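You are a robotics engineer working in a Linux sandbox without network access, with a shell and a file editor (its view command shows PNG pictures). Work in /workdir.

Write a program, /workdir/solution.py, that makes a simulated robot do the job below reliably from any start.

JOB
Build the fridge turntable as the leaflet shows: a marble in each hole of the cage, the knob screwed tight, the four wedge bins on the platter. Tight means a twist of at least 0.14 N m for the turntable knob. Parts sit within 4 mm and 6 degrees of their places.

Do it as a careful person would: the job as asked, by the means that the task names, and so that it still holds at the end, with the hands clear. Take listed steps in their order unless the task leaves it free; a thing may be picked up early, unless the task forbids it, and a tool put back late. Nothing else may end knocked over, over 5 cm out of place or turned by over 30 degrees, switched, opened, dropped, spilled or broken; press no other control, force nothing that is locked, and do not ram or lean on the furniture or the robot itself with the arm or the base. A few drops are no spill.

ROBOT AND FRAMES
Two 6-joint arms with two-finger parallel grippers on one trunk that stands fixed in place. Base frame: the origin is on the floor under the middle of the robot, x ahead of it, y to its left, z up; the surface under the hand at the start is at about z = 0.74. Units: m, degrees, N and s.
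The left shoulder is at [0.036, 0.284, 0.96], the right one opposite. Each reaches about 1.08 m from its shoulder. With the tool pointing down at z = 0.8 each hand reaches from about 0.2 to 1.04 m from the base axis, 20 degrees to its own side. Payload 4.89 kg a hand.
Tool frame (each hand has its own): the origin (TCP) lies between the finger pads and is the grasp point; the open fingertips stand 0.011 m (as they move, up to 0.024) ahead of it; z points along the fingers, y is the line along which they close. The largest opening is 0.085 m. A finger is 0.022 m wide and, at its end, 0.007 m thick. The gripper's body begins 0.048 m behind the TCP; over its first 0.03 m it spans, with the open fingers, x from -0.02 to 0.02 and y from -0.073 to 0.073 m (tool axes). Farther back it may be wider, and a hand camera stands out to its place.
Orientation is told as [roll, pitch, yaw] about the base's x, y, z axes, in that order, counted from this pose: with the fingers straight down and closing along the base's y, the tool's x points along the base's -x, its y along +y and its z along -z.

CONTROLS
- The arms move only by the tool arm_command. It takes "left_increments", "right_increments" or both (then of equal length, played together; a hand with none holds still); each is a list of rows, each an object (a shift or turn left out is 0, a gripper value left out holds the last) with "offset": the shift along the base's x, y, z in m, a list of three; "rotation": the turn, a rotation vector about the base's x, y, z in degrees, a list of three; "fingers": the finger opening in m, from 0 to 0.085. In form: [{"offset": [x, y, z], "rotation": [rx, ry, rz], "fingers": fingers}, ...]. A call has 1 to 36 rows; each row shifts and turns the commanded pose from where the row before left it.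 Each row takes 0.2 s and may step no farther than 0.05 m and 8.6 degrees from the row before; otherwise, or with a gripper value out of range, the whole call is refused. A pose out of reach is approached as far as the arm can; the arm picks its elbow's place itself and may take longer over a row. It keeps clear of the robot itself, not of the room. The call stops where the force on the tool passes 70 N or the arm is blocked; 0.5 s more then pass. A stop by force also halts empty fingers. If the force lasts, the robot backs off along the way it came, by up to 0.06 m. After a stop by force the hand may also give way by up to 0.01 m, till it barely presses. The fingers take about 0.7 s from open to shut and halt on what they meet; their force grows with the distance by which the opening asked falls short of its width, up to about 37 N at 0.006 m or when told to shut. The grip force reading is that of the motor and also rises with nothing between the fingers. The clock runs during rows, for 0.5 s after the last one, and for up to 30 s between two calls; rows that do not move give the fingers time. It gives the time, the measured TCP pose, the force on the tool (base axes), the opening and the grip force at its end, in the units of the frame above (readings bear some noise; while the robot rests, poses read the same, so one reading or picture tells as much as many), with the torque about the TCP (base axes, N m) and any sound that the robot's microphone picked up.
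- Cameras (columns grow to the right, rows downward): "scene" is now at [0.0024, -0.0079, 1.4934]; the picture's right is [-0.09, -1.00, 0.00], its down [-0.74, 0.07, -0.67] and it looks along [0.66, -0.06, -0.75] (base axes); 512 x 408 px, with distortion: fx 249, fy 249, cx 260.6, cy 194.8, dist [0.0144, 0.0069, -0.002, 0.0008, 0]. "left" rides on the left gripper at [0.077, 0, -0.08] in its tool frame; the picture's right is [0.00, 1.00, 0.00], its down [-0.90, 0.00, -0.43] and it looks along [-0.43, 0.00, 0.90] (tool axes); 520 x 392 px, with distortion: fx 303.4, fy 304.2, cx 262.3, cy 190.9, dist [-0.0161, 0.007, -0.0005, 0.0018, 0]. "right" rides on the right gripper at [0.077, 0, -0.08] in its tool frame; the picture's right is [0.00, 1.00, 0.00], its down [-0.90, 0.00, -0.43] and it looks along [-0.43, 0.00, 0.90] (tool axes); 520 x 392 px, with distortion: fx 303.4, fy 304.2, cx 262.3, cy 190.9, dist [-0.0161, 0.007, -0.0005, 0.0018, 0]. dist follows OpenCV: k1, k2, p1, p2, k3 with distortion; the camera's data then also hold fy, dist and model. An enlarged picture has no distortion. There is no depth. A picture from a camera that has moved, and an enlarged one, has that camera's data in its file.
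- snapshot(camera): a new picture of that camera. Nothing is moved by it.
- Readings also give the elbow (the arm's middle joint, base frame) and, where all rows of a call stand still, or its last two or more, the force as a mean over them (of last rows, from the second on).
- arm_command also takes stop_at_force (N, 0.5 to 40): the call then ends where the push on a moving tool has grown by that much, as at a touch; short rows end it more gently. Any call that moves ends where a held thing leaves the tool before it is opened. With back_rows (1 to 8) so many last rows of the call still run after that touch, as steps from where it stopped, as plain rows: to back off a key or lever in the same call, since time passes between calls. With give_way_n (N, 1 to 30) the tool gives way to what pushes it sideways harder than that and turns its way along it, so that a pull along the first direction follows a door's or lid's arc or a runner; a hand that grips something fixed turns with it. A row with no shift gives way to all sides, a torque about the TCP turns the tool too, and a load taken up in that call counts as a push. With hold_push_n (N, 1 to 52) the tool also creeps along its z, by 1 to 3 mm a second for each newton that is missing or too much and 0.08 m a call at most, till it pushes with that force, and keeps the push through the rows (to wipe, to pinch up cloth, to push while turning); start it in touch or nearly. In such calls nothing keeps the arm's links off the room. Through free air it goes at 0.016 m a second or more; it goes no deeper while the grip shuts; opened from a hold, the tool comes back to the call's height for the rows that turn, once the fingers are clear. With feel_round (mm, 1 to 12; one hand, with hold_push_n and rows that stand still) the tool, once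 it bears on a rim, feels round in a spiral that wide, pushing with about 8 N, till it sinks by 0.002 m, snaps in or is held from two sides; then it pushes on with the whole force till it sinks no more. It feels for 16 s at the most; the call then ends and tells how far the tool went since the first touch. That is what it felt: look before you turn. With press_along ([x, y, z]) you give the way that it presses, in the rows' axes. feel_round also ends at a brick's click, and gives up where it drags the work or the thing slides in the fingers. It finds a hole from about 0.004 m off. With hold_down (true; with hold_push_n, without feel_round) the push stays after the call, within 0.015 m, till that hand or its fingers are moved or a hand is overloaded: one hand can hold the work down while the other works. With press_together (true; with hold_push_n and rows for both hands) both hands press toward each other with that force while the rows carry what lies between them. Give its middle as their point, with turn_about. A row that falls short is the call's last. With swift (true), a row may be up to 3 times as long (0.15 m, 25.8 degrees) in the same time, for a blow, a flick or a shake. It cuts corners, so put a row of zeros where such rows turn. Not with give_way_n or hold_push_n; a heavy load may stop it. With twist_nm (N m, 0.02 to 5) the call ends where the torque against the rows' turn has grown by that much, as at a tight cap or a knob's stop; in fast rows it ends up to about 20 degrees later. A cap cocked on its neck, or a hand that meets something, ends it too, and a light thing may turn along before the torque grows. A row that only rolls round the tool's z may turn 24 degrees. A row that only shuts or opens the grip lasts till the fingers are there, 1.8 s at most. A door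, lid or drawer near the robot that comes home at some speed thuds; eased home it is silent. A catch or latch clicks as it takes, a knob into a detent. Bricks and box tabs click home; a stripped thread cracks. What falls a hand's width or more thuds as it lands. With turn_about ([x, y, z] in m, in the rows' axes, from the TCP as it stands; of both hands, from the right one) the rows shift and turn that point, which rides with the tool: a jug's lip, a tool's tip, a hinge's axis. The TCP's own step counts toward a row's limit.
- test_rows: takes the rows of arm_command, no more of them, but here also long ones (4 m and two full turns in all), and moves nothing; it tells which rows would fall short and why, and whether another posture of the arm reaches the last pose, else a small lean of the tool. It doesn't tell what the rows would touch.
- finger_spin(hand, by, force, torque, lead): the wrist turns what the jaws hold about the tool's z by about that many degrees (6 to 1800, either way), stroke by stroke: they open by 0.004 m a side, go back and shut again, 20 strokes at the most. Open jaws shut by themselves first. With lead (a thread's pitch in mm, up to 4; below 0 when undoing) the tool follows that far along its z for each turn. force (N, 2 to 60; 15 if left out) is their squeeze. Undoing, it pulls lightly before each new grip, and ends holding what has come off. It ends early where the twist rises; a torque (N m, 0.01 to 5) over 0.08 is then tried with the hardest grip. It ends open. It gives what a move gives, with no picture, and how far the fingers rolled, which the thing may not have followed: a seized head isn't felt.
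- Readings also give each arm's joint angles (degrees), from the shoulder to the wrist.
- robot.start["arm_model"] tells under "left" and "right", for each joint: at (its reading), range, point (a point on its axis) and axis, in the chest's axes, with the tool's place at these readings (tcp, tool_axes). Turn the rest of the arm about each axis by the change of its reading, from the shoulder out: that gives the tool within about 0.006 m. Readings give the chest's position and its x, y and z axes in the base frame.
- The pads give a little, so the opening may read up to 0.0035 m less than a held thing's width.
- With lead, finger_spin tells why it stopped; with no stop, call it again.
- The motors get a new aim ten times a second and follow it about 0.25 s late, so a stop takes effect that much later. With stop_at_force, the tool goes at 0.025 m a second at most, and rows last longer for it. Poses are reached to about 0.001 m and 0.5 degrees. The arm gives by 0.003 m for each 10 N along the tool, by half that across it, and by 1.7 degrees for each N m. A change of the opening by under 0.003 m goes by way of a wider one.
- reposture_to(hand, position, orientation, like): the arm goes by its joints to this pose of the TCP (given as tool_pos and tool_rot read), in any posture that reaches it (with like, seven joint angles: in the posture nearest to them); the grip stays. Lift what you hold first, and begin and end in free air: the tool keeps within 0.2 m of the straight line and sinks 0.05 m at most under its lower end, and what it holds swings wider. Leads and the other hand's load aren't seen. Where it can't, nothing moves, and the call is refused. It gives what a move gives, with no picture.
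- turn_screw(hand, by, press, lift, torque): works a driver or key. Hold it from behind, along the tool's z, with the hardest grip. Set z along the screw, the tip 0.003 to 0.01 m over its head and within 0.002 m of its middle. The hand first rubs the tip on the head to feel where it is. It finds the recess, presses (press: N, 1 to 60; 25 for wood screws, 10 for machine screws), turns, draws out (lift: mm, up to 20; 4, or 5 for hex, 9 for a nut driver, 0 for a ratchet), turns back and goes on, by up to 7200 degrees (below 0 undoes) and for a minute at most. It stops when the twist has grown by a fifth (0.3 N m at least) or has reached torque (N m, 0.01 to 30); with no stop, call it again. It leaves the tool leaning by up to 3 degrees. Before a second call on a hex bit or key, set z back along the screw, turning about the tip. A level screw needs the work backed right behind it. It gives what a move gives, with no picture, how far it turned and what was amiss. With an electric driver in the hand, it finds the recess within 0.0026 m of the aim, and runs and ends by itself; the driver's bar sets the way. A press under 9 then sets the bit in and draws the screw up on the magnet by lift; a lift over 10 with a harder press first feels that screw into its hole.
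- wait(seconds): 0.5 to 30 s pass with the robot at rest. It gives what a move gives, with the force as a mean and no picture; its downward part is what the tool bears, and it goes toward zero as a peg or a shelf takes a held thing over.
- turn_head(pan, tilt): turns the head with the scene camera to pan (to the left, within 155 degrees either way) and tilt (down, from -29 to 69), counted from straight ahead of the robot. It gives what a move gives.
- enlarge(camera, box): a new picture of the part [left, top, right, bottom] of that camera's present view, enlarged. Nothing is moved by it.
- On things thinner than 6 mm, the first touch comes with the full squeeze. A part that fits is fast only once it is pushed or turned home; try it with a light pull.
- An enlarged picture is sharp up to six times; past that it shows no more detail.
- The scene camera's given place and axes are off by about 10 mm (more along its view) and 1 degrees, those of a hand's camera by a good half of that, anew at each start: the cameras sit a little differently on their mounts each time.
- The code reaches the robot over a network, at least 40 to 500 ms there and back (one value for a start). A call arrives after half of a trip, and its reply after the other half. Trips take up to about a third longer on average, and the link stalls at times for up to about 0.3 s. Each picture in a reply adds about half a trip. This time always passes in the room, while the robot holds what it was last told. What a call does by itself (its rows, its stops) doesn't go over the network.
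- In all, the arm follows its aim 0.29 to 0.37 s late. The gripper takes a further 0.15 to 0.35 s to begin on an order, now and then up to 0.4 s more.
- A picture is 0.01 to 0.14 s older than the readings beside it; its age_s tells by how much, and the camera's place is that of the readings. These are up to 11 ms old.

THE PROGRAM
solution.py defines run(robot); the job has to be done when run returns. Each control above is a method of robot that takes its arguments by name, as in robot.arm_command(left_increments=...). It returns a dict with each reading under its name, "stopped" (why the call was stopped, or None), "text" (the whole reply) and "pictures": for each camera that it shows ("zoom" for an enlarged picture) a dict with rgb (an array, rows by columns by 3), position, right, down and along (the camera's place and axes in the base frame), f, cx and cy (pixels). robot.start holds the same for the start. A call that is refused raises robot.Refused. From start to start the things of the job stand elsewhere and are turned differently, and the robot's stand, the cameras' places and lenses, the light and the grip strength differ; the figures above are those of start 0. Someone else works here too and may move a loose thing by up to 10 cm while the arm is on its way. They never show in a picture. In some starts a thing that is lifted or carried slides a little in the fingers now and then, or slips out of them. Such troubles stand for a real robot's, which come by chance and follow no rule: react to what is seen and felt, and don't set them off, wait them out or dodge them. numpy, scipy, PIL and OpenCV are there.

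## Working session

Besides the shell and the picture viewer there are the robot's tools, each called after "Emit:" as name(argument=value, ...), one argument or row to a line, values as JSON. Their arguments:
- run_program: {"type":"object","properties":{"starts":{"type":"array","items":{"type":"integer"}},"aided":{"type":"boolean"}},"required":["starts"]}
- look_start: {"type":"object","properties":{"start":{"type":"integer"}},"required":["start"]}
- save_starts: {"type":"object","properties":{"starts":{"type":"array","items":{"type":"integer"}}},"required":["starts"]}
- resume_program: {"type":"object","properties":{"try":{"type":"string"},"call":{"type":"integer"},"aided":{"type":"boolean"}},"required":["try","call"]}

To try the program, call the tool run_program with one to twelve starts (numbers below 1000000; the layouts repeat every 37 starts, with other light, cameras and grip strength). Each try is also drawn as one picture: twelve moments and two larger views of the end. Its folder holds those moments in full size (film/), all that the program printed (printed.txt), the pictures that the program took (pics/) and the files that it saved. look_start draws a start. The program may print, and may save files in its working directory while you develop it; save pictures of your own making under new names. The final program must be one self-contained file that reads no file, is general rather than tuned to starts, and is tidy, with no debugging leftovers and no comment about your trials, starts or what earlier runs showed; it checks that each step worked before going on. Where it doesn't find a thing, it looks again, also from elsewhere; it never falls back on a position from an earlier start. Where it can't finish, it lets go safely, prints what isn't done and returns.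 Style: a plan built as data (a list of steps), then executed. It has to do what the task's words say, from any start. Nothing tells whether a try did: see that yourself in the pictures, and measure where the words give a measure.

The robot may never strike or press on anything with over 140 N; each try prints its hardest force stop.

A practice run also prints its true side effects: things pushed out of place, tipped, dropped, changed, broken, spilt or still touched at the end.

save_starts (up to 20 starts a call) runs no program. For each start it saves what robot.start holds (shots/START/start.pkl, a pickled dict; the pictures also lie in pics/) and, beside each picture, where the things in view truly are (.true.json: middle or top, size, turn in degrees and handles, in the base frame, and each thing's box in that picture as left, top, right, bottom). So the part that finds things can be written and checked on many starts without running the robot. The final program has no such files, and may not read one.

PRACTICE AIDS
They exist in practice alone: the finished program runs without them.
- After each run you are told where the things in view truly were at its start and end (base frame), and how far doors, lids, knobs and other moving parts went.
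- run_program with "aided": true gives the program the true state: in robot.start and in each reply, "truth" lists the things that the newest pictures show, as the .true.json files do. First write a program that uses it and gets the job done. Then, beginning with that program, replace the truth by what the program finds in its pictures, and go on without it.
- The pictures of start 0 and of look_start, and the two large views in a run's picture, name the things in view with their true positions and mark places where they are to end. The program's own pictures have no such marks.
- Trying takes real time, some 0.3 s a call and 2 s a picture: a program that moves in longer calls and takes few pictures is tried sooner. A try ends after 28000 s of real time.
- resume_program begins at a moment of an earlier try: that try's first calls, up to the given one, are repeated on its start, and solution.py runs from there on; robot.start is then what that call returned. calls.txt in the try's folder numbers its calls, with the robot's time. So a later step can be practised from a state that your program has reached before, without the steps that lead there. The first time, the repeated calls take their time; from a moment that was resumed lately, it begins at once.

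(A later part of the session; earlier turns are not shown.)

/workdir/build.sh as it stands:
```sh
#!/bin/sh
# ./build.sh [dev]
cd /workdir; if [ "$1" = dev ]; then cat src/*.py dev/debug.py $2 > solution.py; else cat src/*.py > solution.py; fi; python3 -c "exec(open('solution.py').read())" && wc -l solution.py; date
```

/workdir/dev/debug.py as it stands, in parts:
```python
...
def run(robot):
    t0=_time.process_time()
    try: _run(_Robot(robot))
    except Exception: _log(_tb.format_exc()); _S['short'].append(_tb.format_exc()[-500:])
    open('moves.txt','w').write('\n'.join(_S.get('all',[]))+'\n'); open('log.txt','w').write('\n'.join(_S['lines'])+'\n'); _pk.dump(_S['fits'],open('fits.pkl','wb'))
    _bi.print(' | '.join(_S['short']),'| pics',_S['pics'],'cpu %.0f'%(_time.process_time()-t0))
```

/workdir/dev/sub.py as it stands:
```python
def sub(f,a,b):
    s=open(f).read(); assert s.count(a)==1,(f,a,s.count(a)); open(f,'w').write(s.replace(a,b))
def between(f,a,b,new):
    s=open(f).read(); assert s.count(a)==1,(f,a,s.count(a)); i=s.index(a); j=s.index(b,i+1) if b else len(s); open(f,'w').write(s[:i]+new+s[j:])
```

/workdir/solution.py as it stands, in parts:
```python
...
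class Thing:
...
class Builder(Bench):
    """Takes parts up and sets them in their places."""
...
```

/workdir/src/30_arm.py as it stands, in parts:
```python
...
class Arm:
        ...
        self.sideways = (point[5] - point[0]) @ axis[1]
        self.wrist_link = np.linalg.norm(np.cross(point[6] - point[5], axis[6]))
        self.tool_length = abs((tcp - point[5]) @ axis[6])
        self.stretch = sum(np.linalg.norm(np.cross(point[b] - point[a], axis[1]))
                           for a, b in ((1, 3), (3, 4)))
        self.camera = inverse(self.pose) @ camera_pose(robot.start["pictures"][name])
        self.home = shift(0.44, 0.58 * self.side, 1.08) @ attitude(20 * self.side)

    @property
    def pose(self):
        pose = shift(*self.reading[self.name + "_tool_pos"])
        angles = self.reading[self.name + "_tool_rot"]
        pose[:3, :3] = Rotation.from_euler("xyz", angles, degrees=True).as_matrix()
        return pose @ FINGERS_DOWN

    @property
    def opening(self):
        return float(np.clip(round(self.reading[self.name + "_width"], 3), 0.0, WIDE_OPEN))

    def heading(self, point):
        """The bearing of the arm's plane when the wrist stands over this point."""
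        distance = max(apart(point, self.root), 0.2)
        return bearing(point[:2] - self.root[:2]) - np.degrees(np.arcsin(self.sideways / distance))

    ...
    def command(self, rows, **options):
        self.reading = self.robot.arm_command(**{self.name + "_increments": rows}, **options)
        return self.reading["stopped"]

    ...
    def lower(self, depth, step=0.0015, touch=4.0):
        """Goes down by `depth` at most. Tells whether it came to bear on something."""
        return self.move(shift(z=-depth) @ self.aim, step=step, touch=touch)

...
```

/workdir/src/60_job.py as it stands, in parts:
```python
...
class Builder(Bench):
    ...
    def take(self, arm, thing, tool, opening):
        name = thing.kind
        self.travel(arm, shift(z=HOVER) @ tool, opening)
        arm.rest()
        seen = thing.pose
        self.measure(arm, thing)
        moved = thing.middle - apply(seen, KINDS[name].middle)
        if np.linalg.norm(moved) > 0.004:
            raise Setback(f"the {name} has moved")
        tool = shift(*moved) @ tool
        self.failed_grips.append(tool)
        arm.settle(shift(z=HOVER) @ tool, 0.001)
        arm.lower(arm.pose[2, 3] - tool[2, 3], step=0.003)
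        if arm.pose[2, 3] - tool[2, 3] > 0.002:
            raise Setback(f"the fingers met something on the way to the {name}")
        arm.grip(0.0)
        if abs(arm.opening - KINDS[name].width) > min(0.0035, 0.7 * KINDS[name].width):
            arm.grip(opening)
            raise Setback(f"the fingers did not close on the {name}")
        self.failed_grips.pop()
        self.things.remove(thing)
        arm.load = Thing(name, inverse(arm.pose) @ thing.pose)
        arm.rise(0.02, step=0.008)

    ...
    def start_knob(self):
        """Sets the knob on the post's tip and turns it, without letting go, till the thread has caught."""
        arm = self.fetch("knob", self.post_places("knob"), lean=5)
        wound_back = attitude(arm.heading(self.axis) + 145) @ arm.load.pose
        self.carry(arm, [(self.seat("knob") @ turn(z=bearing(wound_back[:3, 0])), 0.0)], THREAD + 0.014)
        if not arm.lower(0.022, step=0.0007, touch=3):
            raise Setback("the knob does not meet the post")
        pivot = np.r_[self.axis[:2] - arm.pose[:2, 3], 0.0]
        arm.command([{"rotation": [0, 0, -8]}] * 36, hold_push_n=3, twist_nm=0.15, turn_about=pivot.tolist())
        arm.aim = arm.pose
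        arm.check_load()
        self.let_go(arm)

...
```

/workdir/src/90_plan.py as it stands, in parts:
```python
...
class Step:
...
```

Emit:
run_program(
  starts=[0,2,3,4],
  aided=true,
)

```text
start 0: the program crashed; ended at 0 s after 0 calls; force stops 0; side effects: none; picture: runs/008_start0/film.png
truly, at the start (base frame, m): turntable base middle [0.727, -0.074, 0.792], turned -90.0 degrees; marble cage middle [0.676, -0.291, 0.749], turned -95.0 degrees; marble middle [1.023, 0.205, 0.75], turned -157.0 degrees; marble middle [0.804, -0.262, 0.75], turned 46.0 degrees; marble middle [0.558, -0.118, 0.75], turned 40.0 degrees; marble middle [0.815, -0.215, 0.75], turned -147.0 degrees; marble middle [0.876, -0.268, 0.75], turned -19.0 degrees; marble middle [0.818, -0.33, 0.75], turned -11.0 degrees; marble middle [0.873, -0.055, 0.759], turned -13.0 degrees; turntable platter middle [0.692, 0.177, 0.765], turned 108.0 degrees; spacer middle [0.929, -0.276, 0.746], turned -154.0 degrees; wedge bin middle [0.475, -0.395, 0.767], turned 114.0 degrees; wedge bin middle [0.825, -0.471, 0.767], turned -159.0 degrees; wedge bin middle [0.979, 0.096, 0.767], turned -95.0 degrees; wedge bin middle [0.935, 0.286, 0.767], turned -87.0 degrees; turntable knob middle [0.956, -0.349, 0.755], turned 17.0 degrees
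truly, at the end (base frame, m): turntable base middle [0.727, -0.074, 0.792], turned -90.0 degrees; marble cage middle [0.676, -0.291, 0.749], turned -95.0 degrees; marble middle [1.023, 0.205, 0.75], turned -157.0 degrees; marble middle [0.804, -0.262, 0.75], turned 46.0 degrees; marble middle [0.558, -0.118, 0.75], turned 40.0 degrees; marble middle [0.815, -0.215, 0.75], turned -147.0 degrees; marble middle [0.876, -0.268, 0.75], turned -19.0 degrees; marble middle [0.818, -0.33, 0.75], turned -11.0 degrees; marble middle [0.873, -0.055, 0.759], turned -13.0 degrees; turntable platter middle [0.692, 0.177, 0.765], turned 108.0 degrees; spacer middle [0.929, -0.276, 0.746], turned -154.0 degrees; wedge bin middle [0.475, -0.395, 0.767], turned 114.0 degrees; wedge bin middle [0.825, -0.471, 0.767], turned -159.0 degrees; wedge bin middle [0.979, 0.096, 0.767], turned -95.0 degrees; wedge bin middle [0.935, 0.286, 0.767], turned -87.0 degrees; turntable knob middle [0.956, -0.349, 0.755], turned 17.0 degrees
Traceback (most recent call last):
  File "solution.py", line 1399, in <module>
    Step("knob screwed tight", Builder.screw_knob, Builder.knob_is_tight),
                               ^^^^^^^^^^^^^^^^^^
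AttributeError: type object 'Builder' has no attribute 'screw_knob'

start 2: the program crashed; ended at 0 s after 0 calls; force stops 0; side effects: none; picture: runs/008_start2/film.png
truly, at the start (base frame, m): turntable base middle [0.735, -0.1, 0.792], turned -90.0 degrees; marble cage middle [0.62, -0.315, 0.749], turned 2.0 degrees; marble middle [0.825, -0.284, 0.75], turned 107.0 degrees; marble middle [0.979, -0.074, 0.75], turned 106.0 degrees; marble middle [0.737, -0.269, 0.75], turned -9.0 degrees; marble middle [0.574, -0.174, 0.75], turned 175.0 degrees; marble middle [0.883, -0.222, 0.75], turned 113.0 degrees; marble middle [0.904, 0.224, 0.75], turned 147.0 degrees; marble middle [0.927, -0.283, 0.75], turned 157.0 degrees; marble middle [0.971, -0.174, 0.75], turned 58.0 degrees; turntable platter middle [0.703, 0.149, 0.765], turned 15.0 degrees; spacer middle [0.976, -0.341, 0.746], turned -149.0 degrees; wedge bin middle [0.66, -0.535, 0.767], turned 109.0 degrees; wedge bin middle [0.906, -0.509, 0.767], turned 172.0 degrees; wedge bin middle [0.925, 0.079, 0.767], turned -90.0 degrees; wedge bin middle [0.838, 0.362, 0.767], turned -168.0 degrees
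truly, at the end (base frame, m): turntable base middle [0.735, -0.1, 0.792], turned -90.0 degrees; marble cage middle [0.62, -0.315, 0.749], turned 2.0 degrees; marble middle [0.825, -0.284, 0.75], turned 107.0 degrees; marble middle [0.979, -0.074, 0.75], turned 106.0 degrees; marble middle [0.737, -0.269, 0.75], turned -9.0 degrees; marble middle [0.574, -0.174, 0.75], turned 175.0 degrees; marble middle [0.883, -0.222, 0.75], turned 113.0 degrees; marble middle [0.904, 0.224, 0.75], turned 147.0 degrees; marble middle [0.927, -0.283, 0.75], turned 157.0 degrees; marble middle [0.971, -0.174, 0.75], turned 58.0 degrees; turntable platter middle [0.703, 0.149, 0.765], turned 15.0 degrees; spacer middle [0.976, -0.341, 0.746], turned -149.0 degrees; wedge bin middle [0.66, -0.535, 0.767], turned 109.0 degrees; wedge bin middle [0.906, -0.509, 0.767], turned 172.0 degrees; wedge bin middle [0.925, 0.079, 0.767], turned -90.0 degrees; wedge bin middle [0.838, 0.362, 0.767], turned -168.0 degrees
Traceback (most recent call last):
  File "solution.py", line 1399, in <module>
    Step("knob screwed tight", Builder.screw_knob, Builder.knob_is_tight),
                               ^^^^^^^^^^^^^^^^^^
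AttributeError: type object 'Builder' has no attribute 'screw_knob'

start 3: the program crashed; ended at 0 s after 0 calls; force stops 0; side effects: none; picture: runs/008_start3/film.png
truly, at the start (base frame, m): turntable base middle [0.545, -0.063, 0.792], turned 155.0 degrees; marble cage middle [0.654, -0.308, 0.749], turned -82.0 degrees; marble middle [0.823, -0.232, 0.75], turned 41.0 degrees; marble middle [0.832, -0.282, 0.75], turned -153.0 degrees; marble middle [0.768, -0.317, 0.75], turned -142.0 degrees; marble middle [0.819, 0.051, 0.75], turned 133.0 degrees; marble middle [0.733, -0.13, 0.75], turned -172.0 degrees; marble middle [0.845, -0.352, 0.75], turned -48.0 degrees; turntable platter middle [0.623, 0.224, 0.765], turned 102.0 degrees; spacer middle [0.911, -0.272, 0.746], turned -86.0 degrees; wedge bin middle [0.635, -0.476, 0.767], turned -116.0 degrees; wedge bin middle [0.82, -0.52, 0.767], turned 12.0 degrees; wedge bin middle [0.954, 0.076, 0.767], turned 20.0 degrees; wedge bin middle [0.911, 0.29, 0.767], turned -164.0 degrees; turntable knob middle [0.872, -0.209, 0.755], turned -93.0 degrees
truly, at the end (base frame, m): turntable base middle [0.545, -0.063, 0.792], turned 155.0 degrees; marble cage middle [0.654, -0.308, 0.749], turned -82.0 degrees; marble middle [0.823, -0.232, 0.75], turned 41.0 degrees; marble middle [0.832, -0.282, 0.75], turned -153.0 degrees; marble middle [0.768, -0.317, 0.75], turned -142.0 degrees; marble middle [0.819, 0.051, 0.75], turned 133.0 degrees; marble middle [0.733, -0.13, 0.75], turned -172.0 degrees; marble middle [0.845, -0.352, 0.75], turned -48.0 degrees; turntable platter middle [0.623, 0.224, 0.765], turned 102.0 degrees; spacer middle [0.911, -0.272, 0.746], turned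 -86.0 degrees; wedge bin middle [0.635, -0.476, 0.767], turned -116.0 degrees; wedge bin middle [0.82, -0.52, 0.767], turned 12.0 degrees; wedge bin middle [0.954, 0.076, 0.767], turned 20.0 degrees; wedge bin middle [0.911, 0.29, 0.767], turned -164.0 degrees; turntable knob middle [0.872, -0.209, 0.755], turned -93.0 degrees
Traceback (most recent call last):
  File "solution.py", line 1399, in <module>
    Step("knob screwed tight", Builder.screw_knob, Builder.knob_is_tight),
                               ^^^^^^^^^^^^^^^^^^
AttributeError: type object 'Builder' has no attribute 'screw_knob'

start 4: the program crashed; ended at 0 s after 0 calls; force stops 0; side effects: none; picture: runs/008_start4/film.png
truly, at the start (base frame, m): turntable base middle [0.645, 0.032, 0.792], turned -93.0 degrees; marble cage middle [0.614, -0.163, 0.749], turned -94.0 degrees; marble middle [0.802, -0.055, 0.75], turned 89.0 degrees; marble middle [0.776, 0.266, 0.75], turned -180.0 degrees; marble middle [0.5, -0.062, 0.75], turned -80.0 degrees; marble middle [0.826, 0.166, 0.75], turned 134.0 degrees; marble middle [0.841, -0.106, 0.75], turned -93.0 degrees; marble middle [0.81, -0.226, 0.75], turned 159.0 degrees; marble middle [0.522, 0.102, 0.75], turned -155.0 degrees; marble middle [0.803, -0.106, 0.75], turned -99.0 degrees; turntable platter middle [0.505, 0.35, 0.765], turned 77.0 degrees; spacer middle [0.876, 0.012, 0.746], turned 103.0 degrees; wedge bin middle [0.629, -0.369, 0.767], turned 0.0 degrees; wedge bin middle [0.867, -0.327, 0.767], turned 84.0 degrees; wedge bin middle [0.903, 0.28, 0.767], turned -129.0 degrees; wedge bin middle [0.937, 0.446, 0.767], turned 30.0 degrees
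truly, at the end (base frame, m): turntable base middle [0.645, 0.032, 0.792], turned -93.0 degrees; marble cage middle [0.614, -0.163, 0.749], turned -94.0 degrees; marble middle [0.802, -0.055, 0.75], turned 89.0 degrees; marble middle [0.776, 0.266, 0.75], turned -180.0 degrees; marble middle [0.5, -0.062, 0.75], turned -80.0 degrees; marble middle [0.826, 0.166, 0.75], turned 134.0 degrees; marble middle [0.841, -0.106, 0.75], turned -93.0 degrees; marble middle [0.81, -0.226, 0.75], turned 159.0 degrees; marble middle [0.522, 0.102, 0.75], turned -155.0 degrees; marble middle [0.803, -0.106, 0.75], turned -99.0 degrees; turntable platter middle [0.505, 0.35, 0.765], turned 77.0 degrees; spacer middle [0.876, 0.012, 0.746], turned 103.0 degrees; wedge bin middle [0.629, -0.369, 0.767], turned 0.0 degrees; wedge bin middle [0.867, -0.327, 0.767], turned 84.0 degrees; wedge bin middle [0.903, 0.28, 0.767], turned -129.0 degrees; wedge bin middle [0.937, 0.446, 0.767], turned 30.0 degrees
Traceback (most recent call last):
  File "solution.py", line 1399, in <module>
    Step("knob screwed tight", Builder.screw_knob, Builder.knob_is_tight),
                               ^^^^^^^^^^^^^^^^^^
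AttributeError: type object 'Builder' has no attribute 'screw_knob'
```

```bash
cd /workdir && python3 - <<'EOF'
exec(open('dev/sub.py').read())
sub('src/90_plan.py','''    Step("knob screwed tight", Builder.screw_knob, Builder.knob_is_tight),
''','''    Step("knob on the thread", Builder.start_knob, Builder.knob_is_on),
    Step("knob screwed tight", Builder.tighten_knob, Builder.knob_is_tight),
''')
sub('src/30_arm.py','''    def heading(self''','''    @property
    def held(self):
        """The load where it is now; `load` itself is told in the tool frame."""
        return Thing(self.load.kind, self.pose @ self.load.pose)

    def heading(self''')
EOF
./build.sh dev; python3 -m pyflakes solution.py 2>&1 | head
```

```text
1505 solution.py
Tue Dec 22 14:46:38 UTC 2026
python3.13: No module named pyflakes
```

Emit:
run_program(
  starts=[0,2,3,4],
  aided=true,
)

```text
start 0: the program ran to its end; ended at 4 s after 1 calls; force stops 0; side effects: none; picture: runs/009_start0/film.png
truly, at the start (base frame, m): turntable base middle [0.727, -0.074, 0.792], turned -90.0 degrees; marble cage middle [0.676, -0.291, 0.749], turned -95.0 degrees; marble middle [1.023, 0.205, 0.75], turned -157.0 degrees; marble middle [0.804, -0.262, 0.75], turned 46.0 degrees; marble middle [0.558, -0.118, 0.75], turned 40.0 degrees; marble middle [0.815, -0.215, 0.75], turned -147.0 degrees; marble middle [0.876, -0.268, 0.75], turned -19.0 degrees; marble middle [0.818, -0.33, 0.75], turned -11.0 degrees; marble middle [0.873, -0.055, 0.759], turned -13.0 degrees; turntable platter middle [0.692, 0.177, 0.765], turned 108.0 degrees; spacer middle [0.929, -0.276, 0.746], turned -154.0 degrees; wedge bin middle [0.475, -0.395, 0.767], turned 114.0 degrees;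 wedge bin middle [0.825, -0.471, 0.767], turned -159.0 degrees; wedge bin middle [0.979, 0.096, 0.767], turned -95.0 degrees; wedge bin middle [0.935, 0.286, 0.767], turned -87.0 degrees; turntable knob middle [0.956, -0.349, 0.755], turned 17.0 degrees
truly, at the end (base frame, m): turntable base middle [0.727, -0.074, 0.792], turned -90.0 degrees; marble cage middle [0.676, -0.291, 0.749], turned -95.0 degrees; marble middle [1.023, 0.205, 0.75], turned -157.0 degrees; marble middle [0.804, -0.262, 0.75], turned 46.0 degrees; marble middle [0.558, -0.118, 0.75], turned 40.0 degrees; marble middle [0.815, -0.215, 0.75], turned -147.0 degrees; marble middle [0.876, -0.268, 0.75], turned -19.0 degrees; marble middle [0.818, -0.33, 0.75], turned -11.0 degrees; marble middle [0.873, -0.055, 0.759], turned -13.0 degrees; turntable platter middle [0.692, 0.177, 0.765], turned 108.0 degrees; spacer middle [0.929, -0.276, 0.746], turned -154.0 degrees; wedge bin middle [0.475, -0.395, 0.767], turned 114.0 degrees; wedge bin middle [0.825, -0.471, 0.767], turned -159.0 degrees; wedge bin middle [0.979, 0.096, 0.767], turned -95.0 degrees; wedge bin middle [0.935, 0.286, 0.767], turned -87.0 degrees; turntable knob middle [0.956, -0.349, 0.755], turned 17.0 degrees
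'[%d] %s %s %s %s w%s J%s %s'%(_S['n'],k,r[h+'_tool_pos'],r[h+'_tool_rot'],r[h+'_width'],r[h+'_joint angles'],[l for l in r['text'].split('\n') if not l.startswith(('left','right','chest','head','clock'))]))
                                   ~~~~~~~~~~~~~~~~~~~~~~~~~~~~~^~~~~~~~~~~~~~~~~~~~~~~~~~~~~~~~~~~~~~~~~~~~~~~~~~~~~~~~~~~~~~~~~~~~~~~~~~~~~~~~~~~~~~~~~~~~~~~~~~~~~~~~~~~~~~~~~~~~~~~~~~~~~~~~~~~~~~~~~~~~~~~~~~~~~~~~~~~~~~~~~~~~~~~~~~~~~~~~~
TypeError: not enough arguments for format string
 | pics 0 cpu 0

start 2: the program ran to its end; ended at 4 s after 1 calls; force stops 0; side effects: none; picture: runs/009_start2/film.png
truly, at the start (base frame, m): turntable base middle [0.735, -0.1, 0.792], turned -90.0 degrees; marble cage middle [0.62, -0.315, 0.749], turned 2.0 degrees; marble middle [0.825, -0.284, 0.75], turned 107.0 degrees; marble middle [0.979, -0.074, 0.75], turned 106.0 degrees; marble middle [0.737, -0.269, 0.75], turned -9.0 degrees; marble middle [0.574, -0.174, 0.75], turned 175.0 degrees; marble middle [0.883, -0.222, 0.75], turned 113.0 degrees; marble middle [0.904, 0.224, 0.75], turned 147.0 degrees; marble middle [0.927, -0.283, 0.75], turned 157.0 degrees; marble middle [0.971, -0.174, 0.75], turned 58.0 degrees; turntable platter middle [0.703, 0.149, 0.765], turned 15.0 degrees; spacer middle [0.976, -0.341, 0.746], turned -149.0 degrees; wedge bin middle [0.66, -0.535, 0.767], turned 109.0 degrees; wedge bin middle [0.906, -0.509, 0.767], turned 172.0 degrees; wedge bin middle [0.925, 0.079, 0.767], turned -90.0 degrees; wedge bin middle [0.838, 0.362, 0.767], turned -168.0 degrees
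truly, at the end (base frame, m): turntable base middle [0.735, -0.1, 0.792], turned -90.0 degrees; marble cage middle [0.62, -0.315, 0.749], turned 2.0 degrees; marble middle [0.825, -0.284, 0.75], turned 107.0 degrees; marble middle [0.979, -0.074, 0.75], turned 106.0 degrees; marble middle [0.737, -0.269, 0.75], turned -9.0 degrees; marble middle [0.574, -0.174, 0.75], turned 175.0 degrees; marble middle [0.883, -0.222, 0.75], turned 113.0 degrees; marble middle [0.904, 0.224, 0.75], turned 147.0 degrees; marble middle [0.927, -0.283, 0.75], turned 157.0 degrees; marble middle [0.971, -0.174, 0.75], turned 58.0 degrees; turntable platter middle [0.703, 0.149, 0.765], turned 15.0 degrees; spacer middle [0.976, -0.341, 0.746], turned -149.0 degrees; wedge bin middle [0.66, -0.535, 0.767], turned 109.0 degrees; wedge bin middle [0.906, -0.509, 0.767], turned 172.0 degrees; wedge bin middle [0.925, 0.079, 0.767], turned -90.0 degrees; wedge bin middle [0.838, 0.362, 0.767], turned -168.0 degrees
'[%d] %s %s %s %s w%s J%s %s'%(_S['n'],k,r[h+'_tool_pos'],r[h+'_tool_rot'],r[h+'_width'],r[h+'_joint angles'],[l for l in r['text'].split('\n') if not l.startswith(('left','right','chest','head','clock'))]))
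                                   ~~~~~~~~~~~~~~~~~~~~~~~~~~~~~^~~~~~~~~~~~~~~~~~~~~~~~~~~~~~~~~~~~~~~~~~~~~~~~~~~~~~~~~~~~~~~~~~~~~~~~~~~~~~~~~~~~~~~~~~~~~~~~~~~~~~~~~~~~~~~~~~~~~~~~~~~~~~~~~~~~~~~~~~~~~~~~~~~~~~~~~~~~~~~~~~~~~~~~~~~~~~~~~
TypeError: not enough arguments for format string
 | pics 0 cpu 0

start 3: the program ran to its end; ended at 4 s after 1 calls; force stops 0; side effects: none; picture: runs/009_start3/film.png
truly, at the start (base frame, m): turntable base middle [0.545, -0.063, 0.792], turned 155.0 degrees; marble cage middle [0.654, -0.308, 0.749], turned -82.0 degrees; marble middle [0.823, -0.232, 0.75], turned 41.0 degrees; marble middle [0.832, -0.282, 0.75], turned -153.0 degrees; marble middle [0.768, -0.317, 0.75], turned -142.0 degrees; marble middle [0.819, 0.051, 0.75], turned 133.0 degrees; marble middle [0.733, -0.13, 0.75], turned -172.0 degrees; marble middle [0.845, -0.352, 0.75], turned -48.0 degrees; turntable platter middle [0.623, 0.224, 0.765], turned 102.0 degrees; spacer middle [0.911, -0.272, 0.746], turned -86.0 degrees; wedge bin middle [0.635, -0.476, 0.767], turned -116.0 degrees; wedge bin middle [0.82, -0.52, 0.767], turned 12.0 degrees; wedge bin middle [0.954, 0.076, 0.767], turned 20.0 degrees; wedge bin middle [0.911, 0.29, 0.767], turned -164.0 degrees; turntable knob middle [0.872, -0.209, 0.755], turned -93.0 degrees
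truly, at the end (base frame, m): turntable base middle [0.545, -0.063, 0.792], turned 155.0 degrees; marble cage middle [0.654, -0.308, 0.749], turned -82.0 degrees; marble middle [0.823, -0.232, 0.75], turned 41.0 degrees; marble middle [0.832, -0.282, 0.75], turned -153.0 degrees; marble middle [0.768, -0.317, 0.75], turned -142.0 degrees; marble middle [0.819, 0.051, 0.75], turned 133.0 degrees; marble middle [0.733, -0.13, 0.75], turned -172.0 degrees; marble middle [0.845, -0.352, 0.75], turned -48.0 degrees; turntable platter middle [0.623, 0.224, 0.765], turned 102.0 degrees; spacer middle [0.911, -0.272, 0.746], turned -86.0 degrees; wedge bin middle [0.635, -0.476, 0.767], turned -116.0 degrees; wedge bin middle [0.82, -0.52, 0.767], turned 12.0 degrees; wedge bin middle [0.954, 0.076, 0.767], turned 20.0 degrees; wedge bin middle [0.911, 0.29, 0.767], turned -164.0 degrees; turntable knob middle [0.872, -0.209, 0.755], turned -93.0 degrees
'[%d] %s %s %s %s w%s J%s %s'%(_S['n'],k,r[h+'_tool_pos'],r[h+'_tool_rot'],r[h+'_width'],r[h+'_joint angles'],[l for l in r['text'].split('\n') if not l.startswith(('left','right','chest','head','clock'))]))
                                   ~~~~~~~~~~~~~~~~~~~~~~~~~~~~~^~~~~~~~~~~~~~~~~~~~~~~~~~~~~~~~~~~~~~~~~~~~~~~~~~~~~~~~~~~~~~~~~~~~~~~~~~~~~~~~~~~~~~~~~~~~~~~~~~~~~~~~~~~~~~~~~~~~~~~~~~~~~~~~~~~~~~~~~~~~~~~~~~~~~~~~~~~~~~~~~~~~~~~~~~~~~~~~~
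TypeError: not enough arguments for format string
 | pics 0 cpu 0

start 4: the program ran to its end; ended at 3 s after 1 calls; force stops 0; side effects: none; picture: runs/009_start4/film.png
truly, at the start (base frame, m): turntable base middle [0.645, 0.032, 0.792], turned -93.0 degrees; marble cage middle [0.614, -0.163, 0.749], turned -94.0 degrees; marble middle [0.802, -0.055, 0.75], turned 89.0 degrees; marble middle [0.776, 0.266, 0.75], turned -180.0 degrees; marble middle [0.5, -0.062, 0.75], turned -80.0 degrees; marble middle [0.826, 0.166, 0.75], turned 134.0 degrees; marble middle [0.841, -0.106, 0.75], turned -93.0 degrees; marble middle [0.81, -0.226, 0.75], turned 159.0 degrees; marble middle [0.522, 0.102, 0.75], turned -155.0 degrees; marble middle [0.803, -0.106, 0.75], turned -99.0 degrees; turntable platter middle [0.505, 0.35, 0.765], turned 77.0 degrees; spacer middle [0.876, 0.012, 0.746], turned 103.0 degrees; wedge bin middle [0.629, -0.369, 0.767], turned 0.0 degrees; wedge bin middle [0.867, -0.327, 0.767], turned 84.0 degrees; wedge bin middle [0.903, 0.28, 0.767], turned -129.0 degrees; wedge bin middle [0.937, 0.446, 0.767], turned 30.0 degrees
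truly, at the end (base frame, m): turntable base middle [0.645, 0.032, 0.792], turned -93.0 degrees; marble cage middle [0.614, -0.163, 0.749], turned -94.0 degrees; marble middle [0.802, -0.055, 0.75], turned 89.0 degrees; marble middle [0.776, 0.266, 0.75], turned -180.0 degrees; marble middle [0.5, -0.062, 0.75], turned -80.0 degrees; marble middle [0.826, 0.166, 0.75], turned 134.0 degrees; marble middle [0.841, -0.106, 0.75], turned -93.0 degrees; marble middle [0.81, -0.226, 0.75], turned 159.0 degrees; marble middle [0.522, 0.102, 0.75], turned -155.0 degrees; marble middle [0.803, -0.106, 0.75], turned -99.0 degrees; turntable platter middle [0.505, 0.35, 0.765], turned 77.0 degrees; spacer middle [0.876, 0.012, 0.746], turned 103.0 degrees; wedge bin middle [0.629, -0.369, 0.767], turned 0.0 degrees; wedge bin middle [0.867, -0.327, 0.767], turned 84.0 degrees; wedge bin middle [0.903, 0.28, 0.767], turned -129.0 degrees; wedge bin middle [0.937, 0.446, 0.767], turned 30.0 degrees
'[%d] %s %s %s %s w%s J%s %s'%(_S['n'],k,r[h+'_tool_pos'],r[h+'_tool_rot'],r[h+'_width'],r[h+'_joint angles'],[l for l in r['text'].split('\n') if not l.startswith(('left','right','chest','head','clock'))]))
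                                   ~~~~~~~~~~~~~~~~~~~~~~~~~~~~~^~~~~~~~~~~~~~~~~~~~~~~~~~~~~~~~~~~~~~~~~~~~~~~~~~~~~~~~~~~~~~~~~~~~~~~~~~~~~~~~~~~~~~~~~~~~~~~~~~~~~~~~~~~~~~~~~~~~~~~~~~~~~~~~~~~~~~~~~~~~~~~~~~~~~~~~~~~~~~~~~~~~~~~~~~~~~~~~~
TypeError: not enough arguments for format string
 | pics 0 cpu 0
```

```bash
cd /workdir && sed -i "s/\[%d\] %s %s %s %s w%s J%s %s/[%d] %s %s %s w%s J%s %s/; s/format_exc()\[-500:\]/format_exc()[-150:]/" dev/debug.py && ./build.sh dev
```

```text
1505 solution.py
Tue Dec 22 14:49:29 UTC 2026
```

Emit:
run_program(
  starts=[0],
  aided=true,
)

```text
start 0: the program ran to its end; ended at 1058 s after 502 calls; force stops 0; side effects: none; picture: runs/010_start0/film.png
truly, at the start (base frame, m): turntable base middle [0.727, -0.074, 0.792], turned -90.0 degrees; marble cage middle [0.676, -0.291, 0.749], turned -95.0 degrees; marble middle [1.023, 0.205, 0.75], turned -157.0 degrees; marble middle [0.804, -0.262, 0.75], turned 46.0 degrees; marble middle [0.558, -0.118, 0.75], turned 40.0 degrees; marble middle [0.815, -0.215, 0.75], turned -147.0 degrees; marble middle [0.876, -0.268, 0.75], turned -19.0 degrees; marble middle [0.818, -0.33, 0.75], turned -11.0 degrees; marble middle [0.873, -0.055, 0.759], turned -13.0 degrees; turntable platter middle [0.692, 0.177, 0.765], turned 108.0 degrees; spacer middle [0.929, -0.276, 0.746], turned -154.0 degrees; wedge bin middle [0.475, -0.395, 0.767], turned 114.0 degrees; wedge bin middle [0.825, -0.471, 0.767], turned -159.0 degrees; wedge bin middle [0.979, 0.096, 0.767], turned -95.0 degrees; wedge bin middle [0.935, 0.286, 0.767], turned -87.0 degrees; turntable knob middle [0.956, -0.349, 0.755], turned 17.0 degrees
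truly, at the end (base frame, m): turntable platter middle [0.726, -0.074, 0.795], turned 90.0 degrees; spacer middle [0.726, -0.074, 0.826], turned -137.0 degrees; wedge bin middle [0.672, -0.128, 0.801], turned 179.0 degrees; wedge bin middle [0.78, -0.129, 0.801], turned -89.0 degrees; wedge bin middle [0.674, -0.018, 0.801], turned 90.0 degrees; wedge bin middle [0.782, -0.021, 0.801], turned -1.0 degrees; turntable knob middle [0.726, -0.075, 0.848], turned 135.0 degrees
[423] setback: the fingers met something on the way to the bin | pics 123 cpu 57
```

View /workdir/runs/010_start0/film.png

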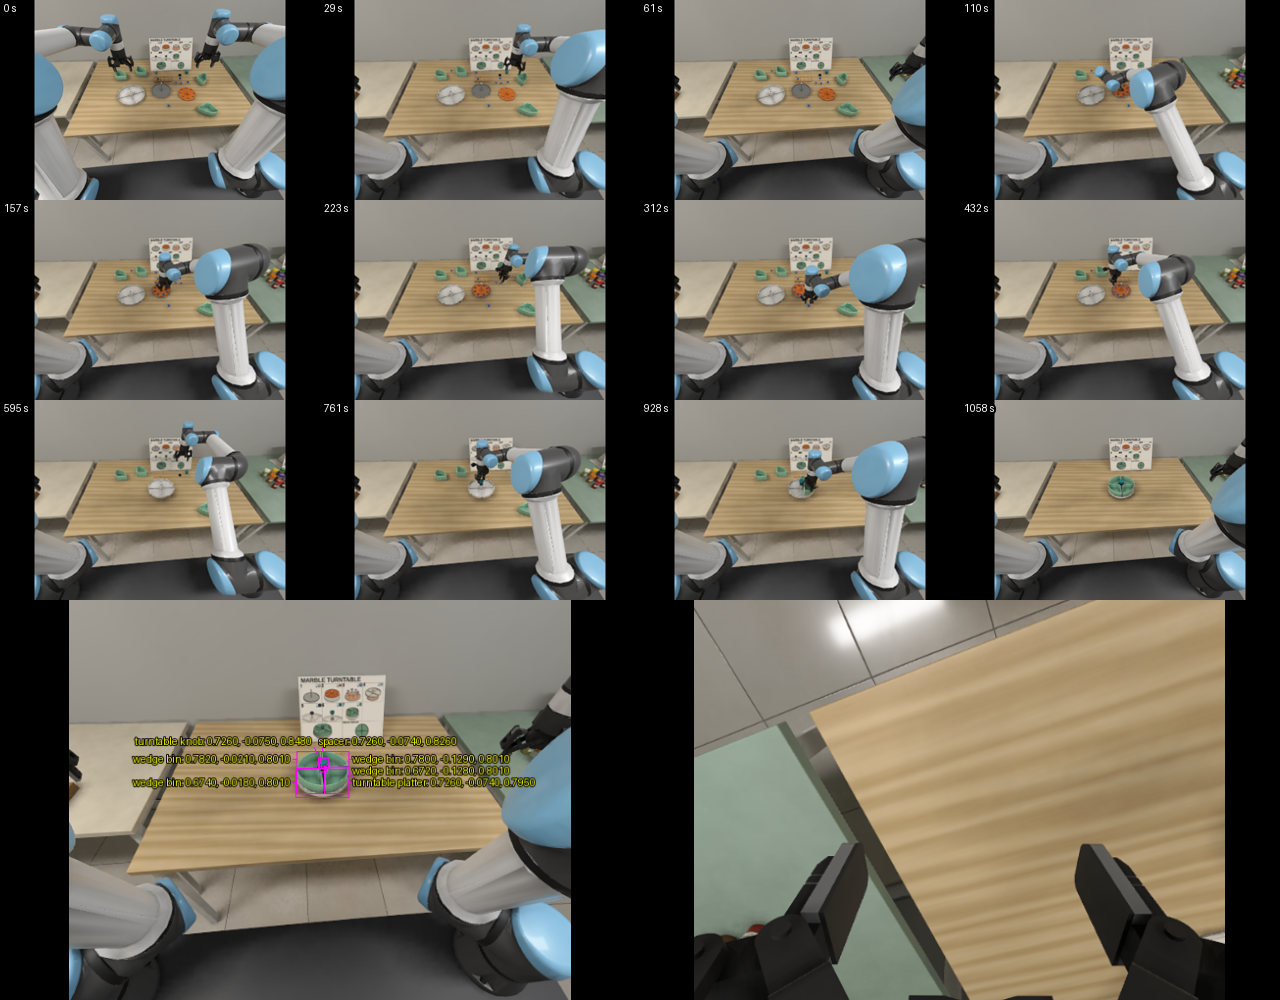

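```bash
cd /workdir; sed -n '/done: spacer/,$p' runs/010_start0/log.txt | grep -v "things pic" | sed "s/'stop_at_force'/saf/; s/the force on the tool changed.*/TOUCH/; s/arm_command//" | cut -c1-210; grep -A1 ASTRAY runs/010_start0/log.txt | cut -c1-250
```

```text
[356 635s] ## done: spacer on the post
[360 639s]   fit#107 inspect/measure knob q 0.65 at [ 955.9 -349.6  754.9] moved [-0.1  0.4  0. ] tilt 0.0 
[360 639s]   take right knob [ 955.9 -349.6  762.4] lean 0 posture 0.791 4 open 0.052 gap 30.0
[363 644s]   fit#108 take/measure knob q 0.89 at [ 956.  -349.4  754.9] moved [0.  0.3 0. ] tilt 0.0 
[365 648s]      right {saf: 4.0} [0.9562, -0.3493, 0.7735] [0.1, 0.0, 0.0] F [0.0, -0.4, 0.5] Tz 0.01 w 0.0521 []
[367 652s]   taken w 0.036
[370 660s]   fit#109 carry/check_hold knob q 0.93 at [725.6 -73.7 872.9] moved [ 0.9 -0.1  0.1] tilt 0.8 
[374 669s]      right {saf: 3} [0.724, -0.0754, 0.8769] [0.0, -0.5, 162.1] F [-0.3, -0.4, 0.5] Tz 0.01 w 0.036 ["stopped in row 21 (right hand): TOUCH
[375 677s]      right {'hold_push_n': 3, 'twist_nm': 0.15, 'turn_about': [0.0014662077169821375, 0.0008687307148695228, 0.0]} [0.7266, -0.074, 0.8737] [0.1, -0.3, -125.9] F [0.0, 5.2, 1.5] Tz 0.02 w 0.036 []
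[380 687s]   fit#110 knob_is_on/see_seated knob q 0.74 at [727.6 -74.1 852.9] moved [2.1 0.5 0. ] tilt 0.0 
[380 687s]   fit#111 knob_is_on/see_seated knob q 1.00 at [726.  -74.4 858.6] moved [-1.6 -0.4  5.7] tilt 0.0 
[380 687s] ## done: knob on the thread
[384 761s]     finger_spin right {'hand': 'right', 'by': 1800, 'force': 20, 'torque': 0.22, 'lead': 1.5} [0.7266, -0.0743, 0.8734] [-0.4, 0.1, -132.9] F [-0.3, -0.6, 0.5] Tz -0.03 w 0.053 ['fingers rolled: 1050
[385 835s]     finger_spin right {'hand': 'right', 'by': 1800, 'force': 20, 'torque': 0.22, 'lead': 1.5} [0.7262, -0.0749, 0.872] [0.3, 0.6, -49.0] F [-0.2, -1.4, 0.5] Tz -0.01 w 0.053 ['fingers rolled: 852.0',
[389 842s]   fit#112 is_seated/see_seated knob q 0.91 at [726.  -74.9 847.9] moved [ 0.5 -0.3  0. ] tilt 0.0 
[389 842s]   fit#113 is_seated/see_seated knob q 0.90 at [726.1 -74.9 847.8] moved [ 0.1  0.  -0.1] tilt 0.0 
[389 842s] ## done: knob screwed tight
[393 847s]   fit#115 inspect/measure bin q 1.00 at [ 825.4 -471.7  767.4] moved [-0.6  0.3  0. ] tilt 0.0 ERR [ 0.4 -0.7  0.4] truetilt 0 yawerr -0.2
[393 847s]   take right bin [ 825.4 -471.7  767.4] lean 0 posture 0.651 -8 open 0.02 gap 30.0
[396 850s]   fit#116 take/measure bin q 0.89 at [ 825.3 -471.9  767.4] moved [-0.  -0.2  0. ] tilt 0.0 ERR [ 0.3 -0.9  0.4] truetilt 0 yawerr -0.3
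[398 855s]      right {saf: 4.0} [0.8158, -0.4957, 0.7932] [0.1, -0.2, -24.0] F [-0.6, 0.8, 0.1] Tz 0.0 w 0.0204 []
[400 858s]   taken w 0.004
[403 864s]   fit#117 carry/check_hold bin q 0.97 at [ 792.1 -140.3  837.6] moved [-0.1  0.2  0.1] tilt 0.4 ERR [ 0.1 -0.3 -0.4] truetilt 0 yawerr -0.1
[409 877s]      right {saf: 4.0} [0.799, -0.1469, 0.8266] [0.0, -0.2, 46.1] F [-0.7, 0.4, 0.1] Tz 0.01 w 0.0045 ["stopped in row 19 (right hand): TOUCH
[414 884s]   fit#118 attempt/has_bins platter q 0.84 at [726.6 -74.4 794.9] moved [1.2 0.1 0. ] tilt 0.0 ERR [ 0.6 -0.4 -0.1] truetilt 0 yawerr -0.3
[414 884s]   fit#119 attempt/has_bins bin q 0.34 at [785.5 -29.4 796.8] moved [ 3.5 -8.  -4.5] tilt 4.3 ERR [ 6.5 99.6 -4.2] truetilt 0 yawerr 90.3
[414 884s]   fit#120 attempt/has_bins bin q 0.27 at [665.1 -24.4 791.5] moved [-8.5 -5.3 -9.9] tilt 6.2 ERR [-113.9  104.6   -9.5] truetilt 0 yawerr 172.8
[414 884s]   fit#121 attempt/has_bins bin q 0.35 at [ 664.8 -131.2  790. ] moved [ -6.5  -3.8 -11.4] tilt 5.8 ERR [-114.2   -2.2  -11. ] truetilt 0 yawerr -87.7
[414 884s]   fit#122 attempt/has_bins bin q 0.88 at [ 779.7 -130.1  800.9] moved [ 0.1 -0.3 -0.5] tilt 0.3 ERR [ 0.7 -1.1 -0.1] truetilt 0 yawerr 0.0
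[414 884s] ## done: bin 1 on the platter
[418 889s]   fit#124 inspect/measure bin q 0.96 at [ 474.7 -395.2  767.4] moved [0.7 0.8 0. ] tilt 0.0 ERR [-0.3 -0.2  0.4] truetilt 0 yawerr -0.1
[418 889s]   take right bin [ 474.7 -395.2  767.4] lean 0 posture 0.278 84 open 0.02 gap 30.0
[421 894s]   fit#125 take/measure bin q 0.89 at [ 474.9 -395.1  767.4] moved [0.2 0.1 0. ] tilt 0.0 ERR [-0.1 -0.1  0.4] truetilt 0 yawerr 0.1
[423 899s]      right {saf: 4.0} [0.4499, -0.3857, 0.7952] [0.0, 0.0, 68.7] F [-0.5, 0.4, 0.2] Tz 0.02 w 0.0206 []
[423 899s] ##   setback: the fingers met something on the way to the bin
[426 904s]   fit#126 attempt/has_bins platter q 0.83 at [726.4 -74.3 794.9] moved [-0.2  0.1  0. ] tilt 0.0 ERR [ 0.4 -0.3 -0.1] truetilt 0 yawerr -0.2
[426 904s]   fit#127 attempt/has_bins bin q 0.33 at [784.6 -29.1 797.5] moved [ 2.9 -7.8 -3.9] tilt 4.2 ERR [ 5.6 99.9 -3.5] truetilt 0 yawerr 90.1
[426 904s]   fit#128 attempt/has_bins bin q 0.28 at [664.2 -24.8 791.9] moved [-9.1 -5.9 -9.5] tilt 7.5 ERR [-114.8  104.2   -9.1] truetilt 0 yawerr 172.3
[426 904s]   fit#129 attempt/has_bins bin q 0.32 at [ 664.3 -131.5  791.8] moved [-6.7 -4.1 -9.6] tilt 5.9 ERR [-114.7   -2.5   -9.2] truetilt 0 yawerr -86.4
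[426 904s]   fit#130 attempt/has_bins bin q 0.89 at [ 779.4 -130.   800.9] moved [-0.  -0.3 -0.5] tilt 0.2 ERR [ 0.4 -1.  -0.1] truetilt 0 yawerr 0.0
[430 909s]   fit#132 inspect/measure bin q 0.97 at [ 474.6 -395.3  767.4] moved [0.6 0.7 0. ] tilt 0.0 ERR [-0.4 -0.3  0.4] truetilt 0 yawerr -0.1
[430 909s]   take right bin [ 474.6 -395.3  767.4] lean 0 posture 0.294 65 open 0.02 gap 30.0
[433 914s]   fit#133 take/measure bin q 0.88 at [ 474.8 -395.   767.4] moved [0.2 0.3 0. ] tilt 0.0 ERR [-0.2  0.   0.4] truetilt 0 yawerr -0.1
[435 919s]      right {saf: 4.0} [0.4636, -0.3628, 0.7936] [-0.2, -0.2, 53.8] F [-0.7, -0.3, 0.3] Tz -0.02 w 0.0203 []
[437 922s]   taken w 0.004
[440 928s]   fit#134 carry/check_hold bin q 0.97 at [ 660.5 -140.7  837.6] moved [ 1.3 -0.  -0.3] tilt 0.8 ERR [ 0.5  0.3 -0.4] truetilt 0 yawerr -0.2
[442 934s]      right {saf: 4.0} [0.6376, -0.1253, 0.827] [0.0, -0.3, 118.8] F [0.4, 0.5, 1.1] Tz -0.01 w 0.0043 ["stopped in row 19 (right hand): TOUCH
[447 944s]   fit#135 attempt/has_bins platter q 0.80 at [726.9 -74.4 794.9] moved [ 0.5 -0.   0. ] tilt 0.0 ERR [-0.1 -0.4 -0.1] truetilt 0 yawerr -0.2
[447 944s]   fit#136 attempt/has_bins bin q 0.37 at [784.6 -29.3 798.1] moved [ 2.4 -8.1 -3.3] tilt 4.1 ERR [ 4.6 99.7 -2.9] truetilt 0 yawerr 90.6
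[447 944s]   fit#137 attempt/has_bins bin q 0.37 at [668.2 -26.  787.8] moved [ -5.6  -7.  -13.5] tilt 6.9 ERR [ -3.8 102.  -13.2] truetilt 0 yawerr -91.3
[447 944s]   fit#138 attempt/has_bins bin q 0.91 at [ 672.5 -128.2  800.9] moved [ 0.9 -0.7 -0.5] tilt 0.7 ERR [ 0.5 -0.2 -0.1] truetilt 0 yawerr 0.3
[447 944s]   fit#139 attempt/has_bins bin q 0.80 at [ 778.3 -130.2  802.3] moved [-1.7 -0.5  0.9] tilt 0.5 ERR [-1.7 -1.2  1.3] truetilt 0 yawerr -0.2
[447 944s] ## done: bin 2 on the platter
[452 954s]   fit#141 inspect/measure bin q 0.87 at [978.8  95.7 767.4] moved [-1.2 -0.3  0. ] tilt 0.0 ERR [-0.2 -0.3  0.4] truetilt 0 yawerr 0.1
[452 954s]   take left bin [978.8  95.7 767.4] lean 35 posture 0.788 39 open 0.02 gap 26.5
[455 959s]   fit#142 take/measure bin q 0.77 at [979.1  96.1 767.4] moved [0.3 0.4 0. ] tilt 0.0 ERR [0.1 0.1 0.4] truetilt 0 yawerr 0.2
[460 968s]      left {saf: 4.0} [0.9676, 0.0586, 0.7948] [0.4, -34.9, 24.8] F [0.5, 0.7, 0.2] Tz -0.01 w 0.0199 []
[462 971s]   taken w 0.005
[466 983s]   fit#143 carry/check_hold bin q 0.92 at [658.6  -7.6 839.2] moved [-1.4 -1.5  1.3] tilt 1.6 ERR [-1.4 -1.6  0.2] truetilt 2 yawerr -0.6
[471 994s]      left {saf: 4.0} [0.6846, 0.0202, 0.8284] [-1.0, -35.4, -150.2] F [0.4, -0.1, 1.7] Tz 0.0 w 0.0048 ["stopped in row 19 (left hand): TOUCH
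[476 1006s]   fit#144 attempt/has_bins platter q 0.79 at [725.8 -74.4 794.9] moved [-1.1 -0.1  0. ] tilt 0.0 ERR [-0.2 -0.4 -0.1] truetilt 0 yawerr -0.1
[476 1006s]   fit#145 attempt/has_bins bin q 0.46 at [773.4 -28.6 803.7] moved [-7.7 -7.4  2.3] tilt 3.3 ERR [ 98.4 -10.6   2.7] truetilt 0 yawerr -89.0
[476 1006s]   fit#146 attempt/has_bins bin q 0.95 at [672.9 -18.4 802.8] moved [0.3 0.7 1.4] tilt 0.7 ERR [-2.1 -0.4  1.8] truetilt 0 yawerr -0.1
[476 1006s]   fit#147 attempt/has_bins bin q 0.92 at [ 670.6 -127.9  801.7] moved [ 0.  -0.3  0.3] tilt 0.3 ERR [-1.4  0.1  0.7] truetilt 0 yawerr 0.1
[476 1006s]   fit#148 attempt/has_bins bin q 0.77 at [ 777.  -130.1  802.1] moved [-1.9 -0.4  0.7] tilt 0.6 ERR [-2.  -1.1  1.1] truetilt 0 yawerr -0.5
[476 1006s] ## done: bin 3 on the platter
[480 1012s]   fit#150 inspect/measure bin q 0.88 at [934.4 285.9 767.4] moved [-1.6 -0.1  0. ] tilt 0.0 ERR [-0.6 -0.1  0.4] truetilt 0 yawerr -0.4
[480 1012s]   take left bin [934.4 285.9 767.4] lean 0 posture 0.783 35 open 0.02 gap 30.0
[483 1015s]   fit#151 take/measure bin q 0.75 at [934.8 286.6 767.4] moved [0.4 0.7 0. ] tilt 0.0 ERR [-0.2  0.6  0.4] truetilt 0 yawerr -0.2
[486 1022s]      left {saf: 4.0} [0.9343, 0.2517, 0.7931] [-0.2, 0.5, 32.7] F [0.2, -0.1, 0.0] Tz -0.04 w 0.0198 []
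[488 1025s]   taken w 0.004
[491 1031s]   fit#152 carry/check_hold bin q 0.85 at [791.9 -10.3 836.4] moved [-0.3 -0.1  0. ] tilt 0.3 ERR [-1.1 -0.3 -0.6] truetilt 0 yawerr -0.5
[496 1042s]      left {saf: 4.0} [0.8159, -0.0239, 0.8266] [0.2, 0.7, 118.9] F [-0.2, 1.2, 0.5] Tz 0.0 w 0.0045 ["stopped in row 19 (left hand): TOUCH
[501 1052s]   fit#153 attempt/has_bins platter q 0.90 at [726.  -74.4 794.9] moved [0.2 0.  0. ] tilt 0.0 ERR [-0.  -0.4 -0.1] truetilt 0 yawerr -1.0
[501 1052s]   fit#154 attempt/has_bins bin q 0.86 at [781.  -21.5 801.4] moved [-0.1 -0.4 -0. ] tilt 0.1 ERR [-1.  -0.5  0.4] truetilt 0 yawerr 0.1
[501 1052s]   fit#155 attempt/has_bins bin q 0.94 at [675.9 -19.5 798.4] moved [ 3.3 -0.3 -3. ] tilt 2.5 ERR [ 1.9 -1.5 -2.6] truetilt 0 yawerr 0.7
[501 1052s]   fit#156 attempt/has_bins bin q 0.86 at [ 670.8 -127.8  802.4] moved [-0.  -0.1  1. ] tilt 0.5 ERR [-1.2  0.2  1.4] truetilt 0 yawerr -0.3
[501 1052s]   fit#157 attempt/has_bins bin q 0.63 at [ 779.6 -130.1  800.4] moved [ 0.3 -0.5 -1. ] tilt 0.4 ERR [-0.4 -1.1 -0.6] truetilt 0 yawerr -0.7
[501 1052s] ## done: bin 4 on the platter
```

```bash
cd /workdir && python3 - <<'EOF'
exec(open('dev/sub.py').read())
f='src/60_job.py'
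sub(f,'''        arm.lower(arm.pose[2, 3] - tool[2, 3], step=0.003)
        if arm.pose[2, 3] - tool[2, 3] > 0.002:''','''        if arm.lower(arm.pose[2, 3] - tool[2, 3], step=0.003) and arm.pose[2, 3] - tool[2, 3] > 0.003:''')
sub(f,"pivot = np.r_[self.axis[:2] - arm.pose[:2, 3], 0.0]","pivot = arm.pose[:3, :3] @ (arm.load.origin * (1, 0, 1))")
EOF
./build.sh dev; ls -l --time-style=full-iso runs/010_start0/pics/*.png | awk '{print $7,$9}' | sed -n '1~12p'; grep finger_spin runs/010_start0/log.txt | cut -c170-; nproc
```

```text
1504 solution.py
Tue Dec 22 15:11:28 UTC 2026
00:00:00.000000000 runs/010_start0/pics/000_left.png
00:00:00.000000000 runs/010_start0/pics/018_zoom.png
00:00:00.000000000 runs/010_start0/pics/051_zoom.png
00:00:00.000000000 runs/010_start0/pics/106_zoom.png
00:00:00.000000000 runs/010_start0/pics/168_zoom.png
00:00:00.000000000 runs/010_start0/pics/227_zoom.png
00:00:00.000000000 runs/010_start0/pics/287_zoom.png
00:00:00.000000000 runs/010_start0/pics/337_zoom.png
00:00:00.000000000 runs/010_start0/pics/406_right.png
00:00:00.000000000 runs/010_start0/pics/469_zoom.png
00:00:00.000000000 runs/010_start0/pics/529_zoom.png
] Tz -0.03 w 0.053 ['fingers rolled: 1050.0', 'strokes: 7']
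z -0.01 w 0.053 ['fingers rolled: 852.0', 'strokes: 7', 'stopped: the twist at the wrist rose to the torque asked for']
2
```

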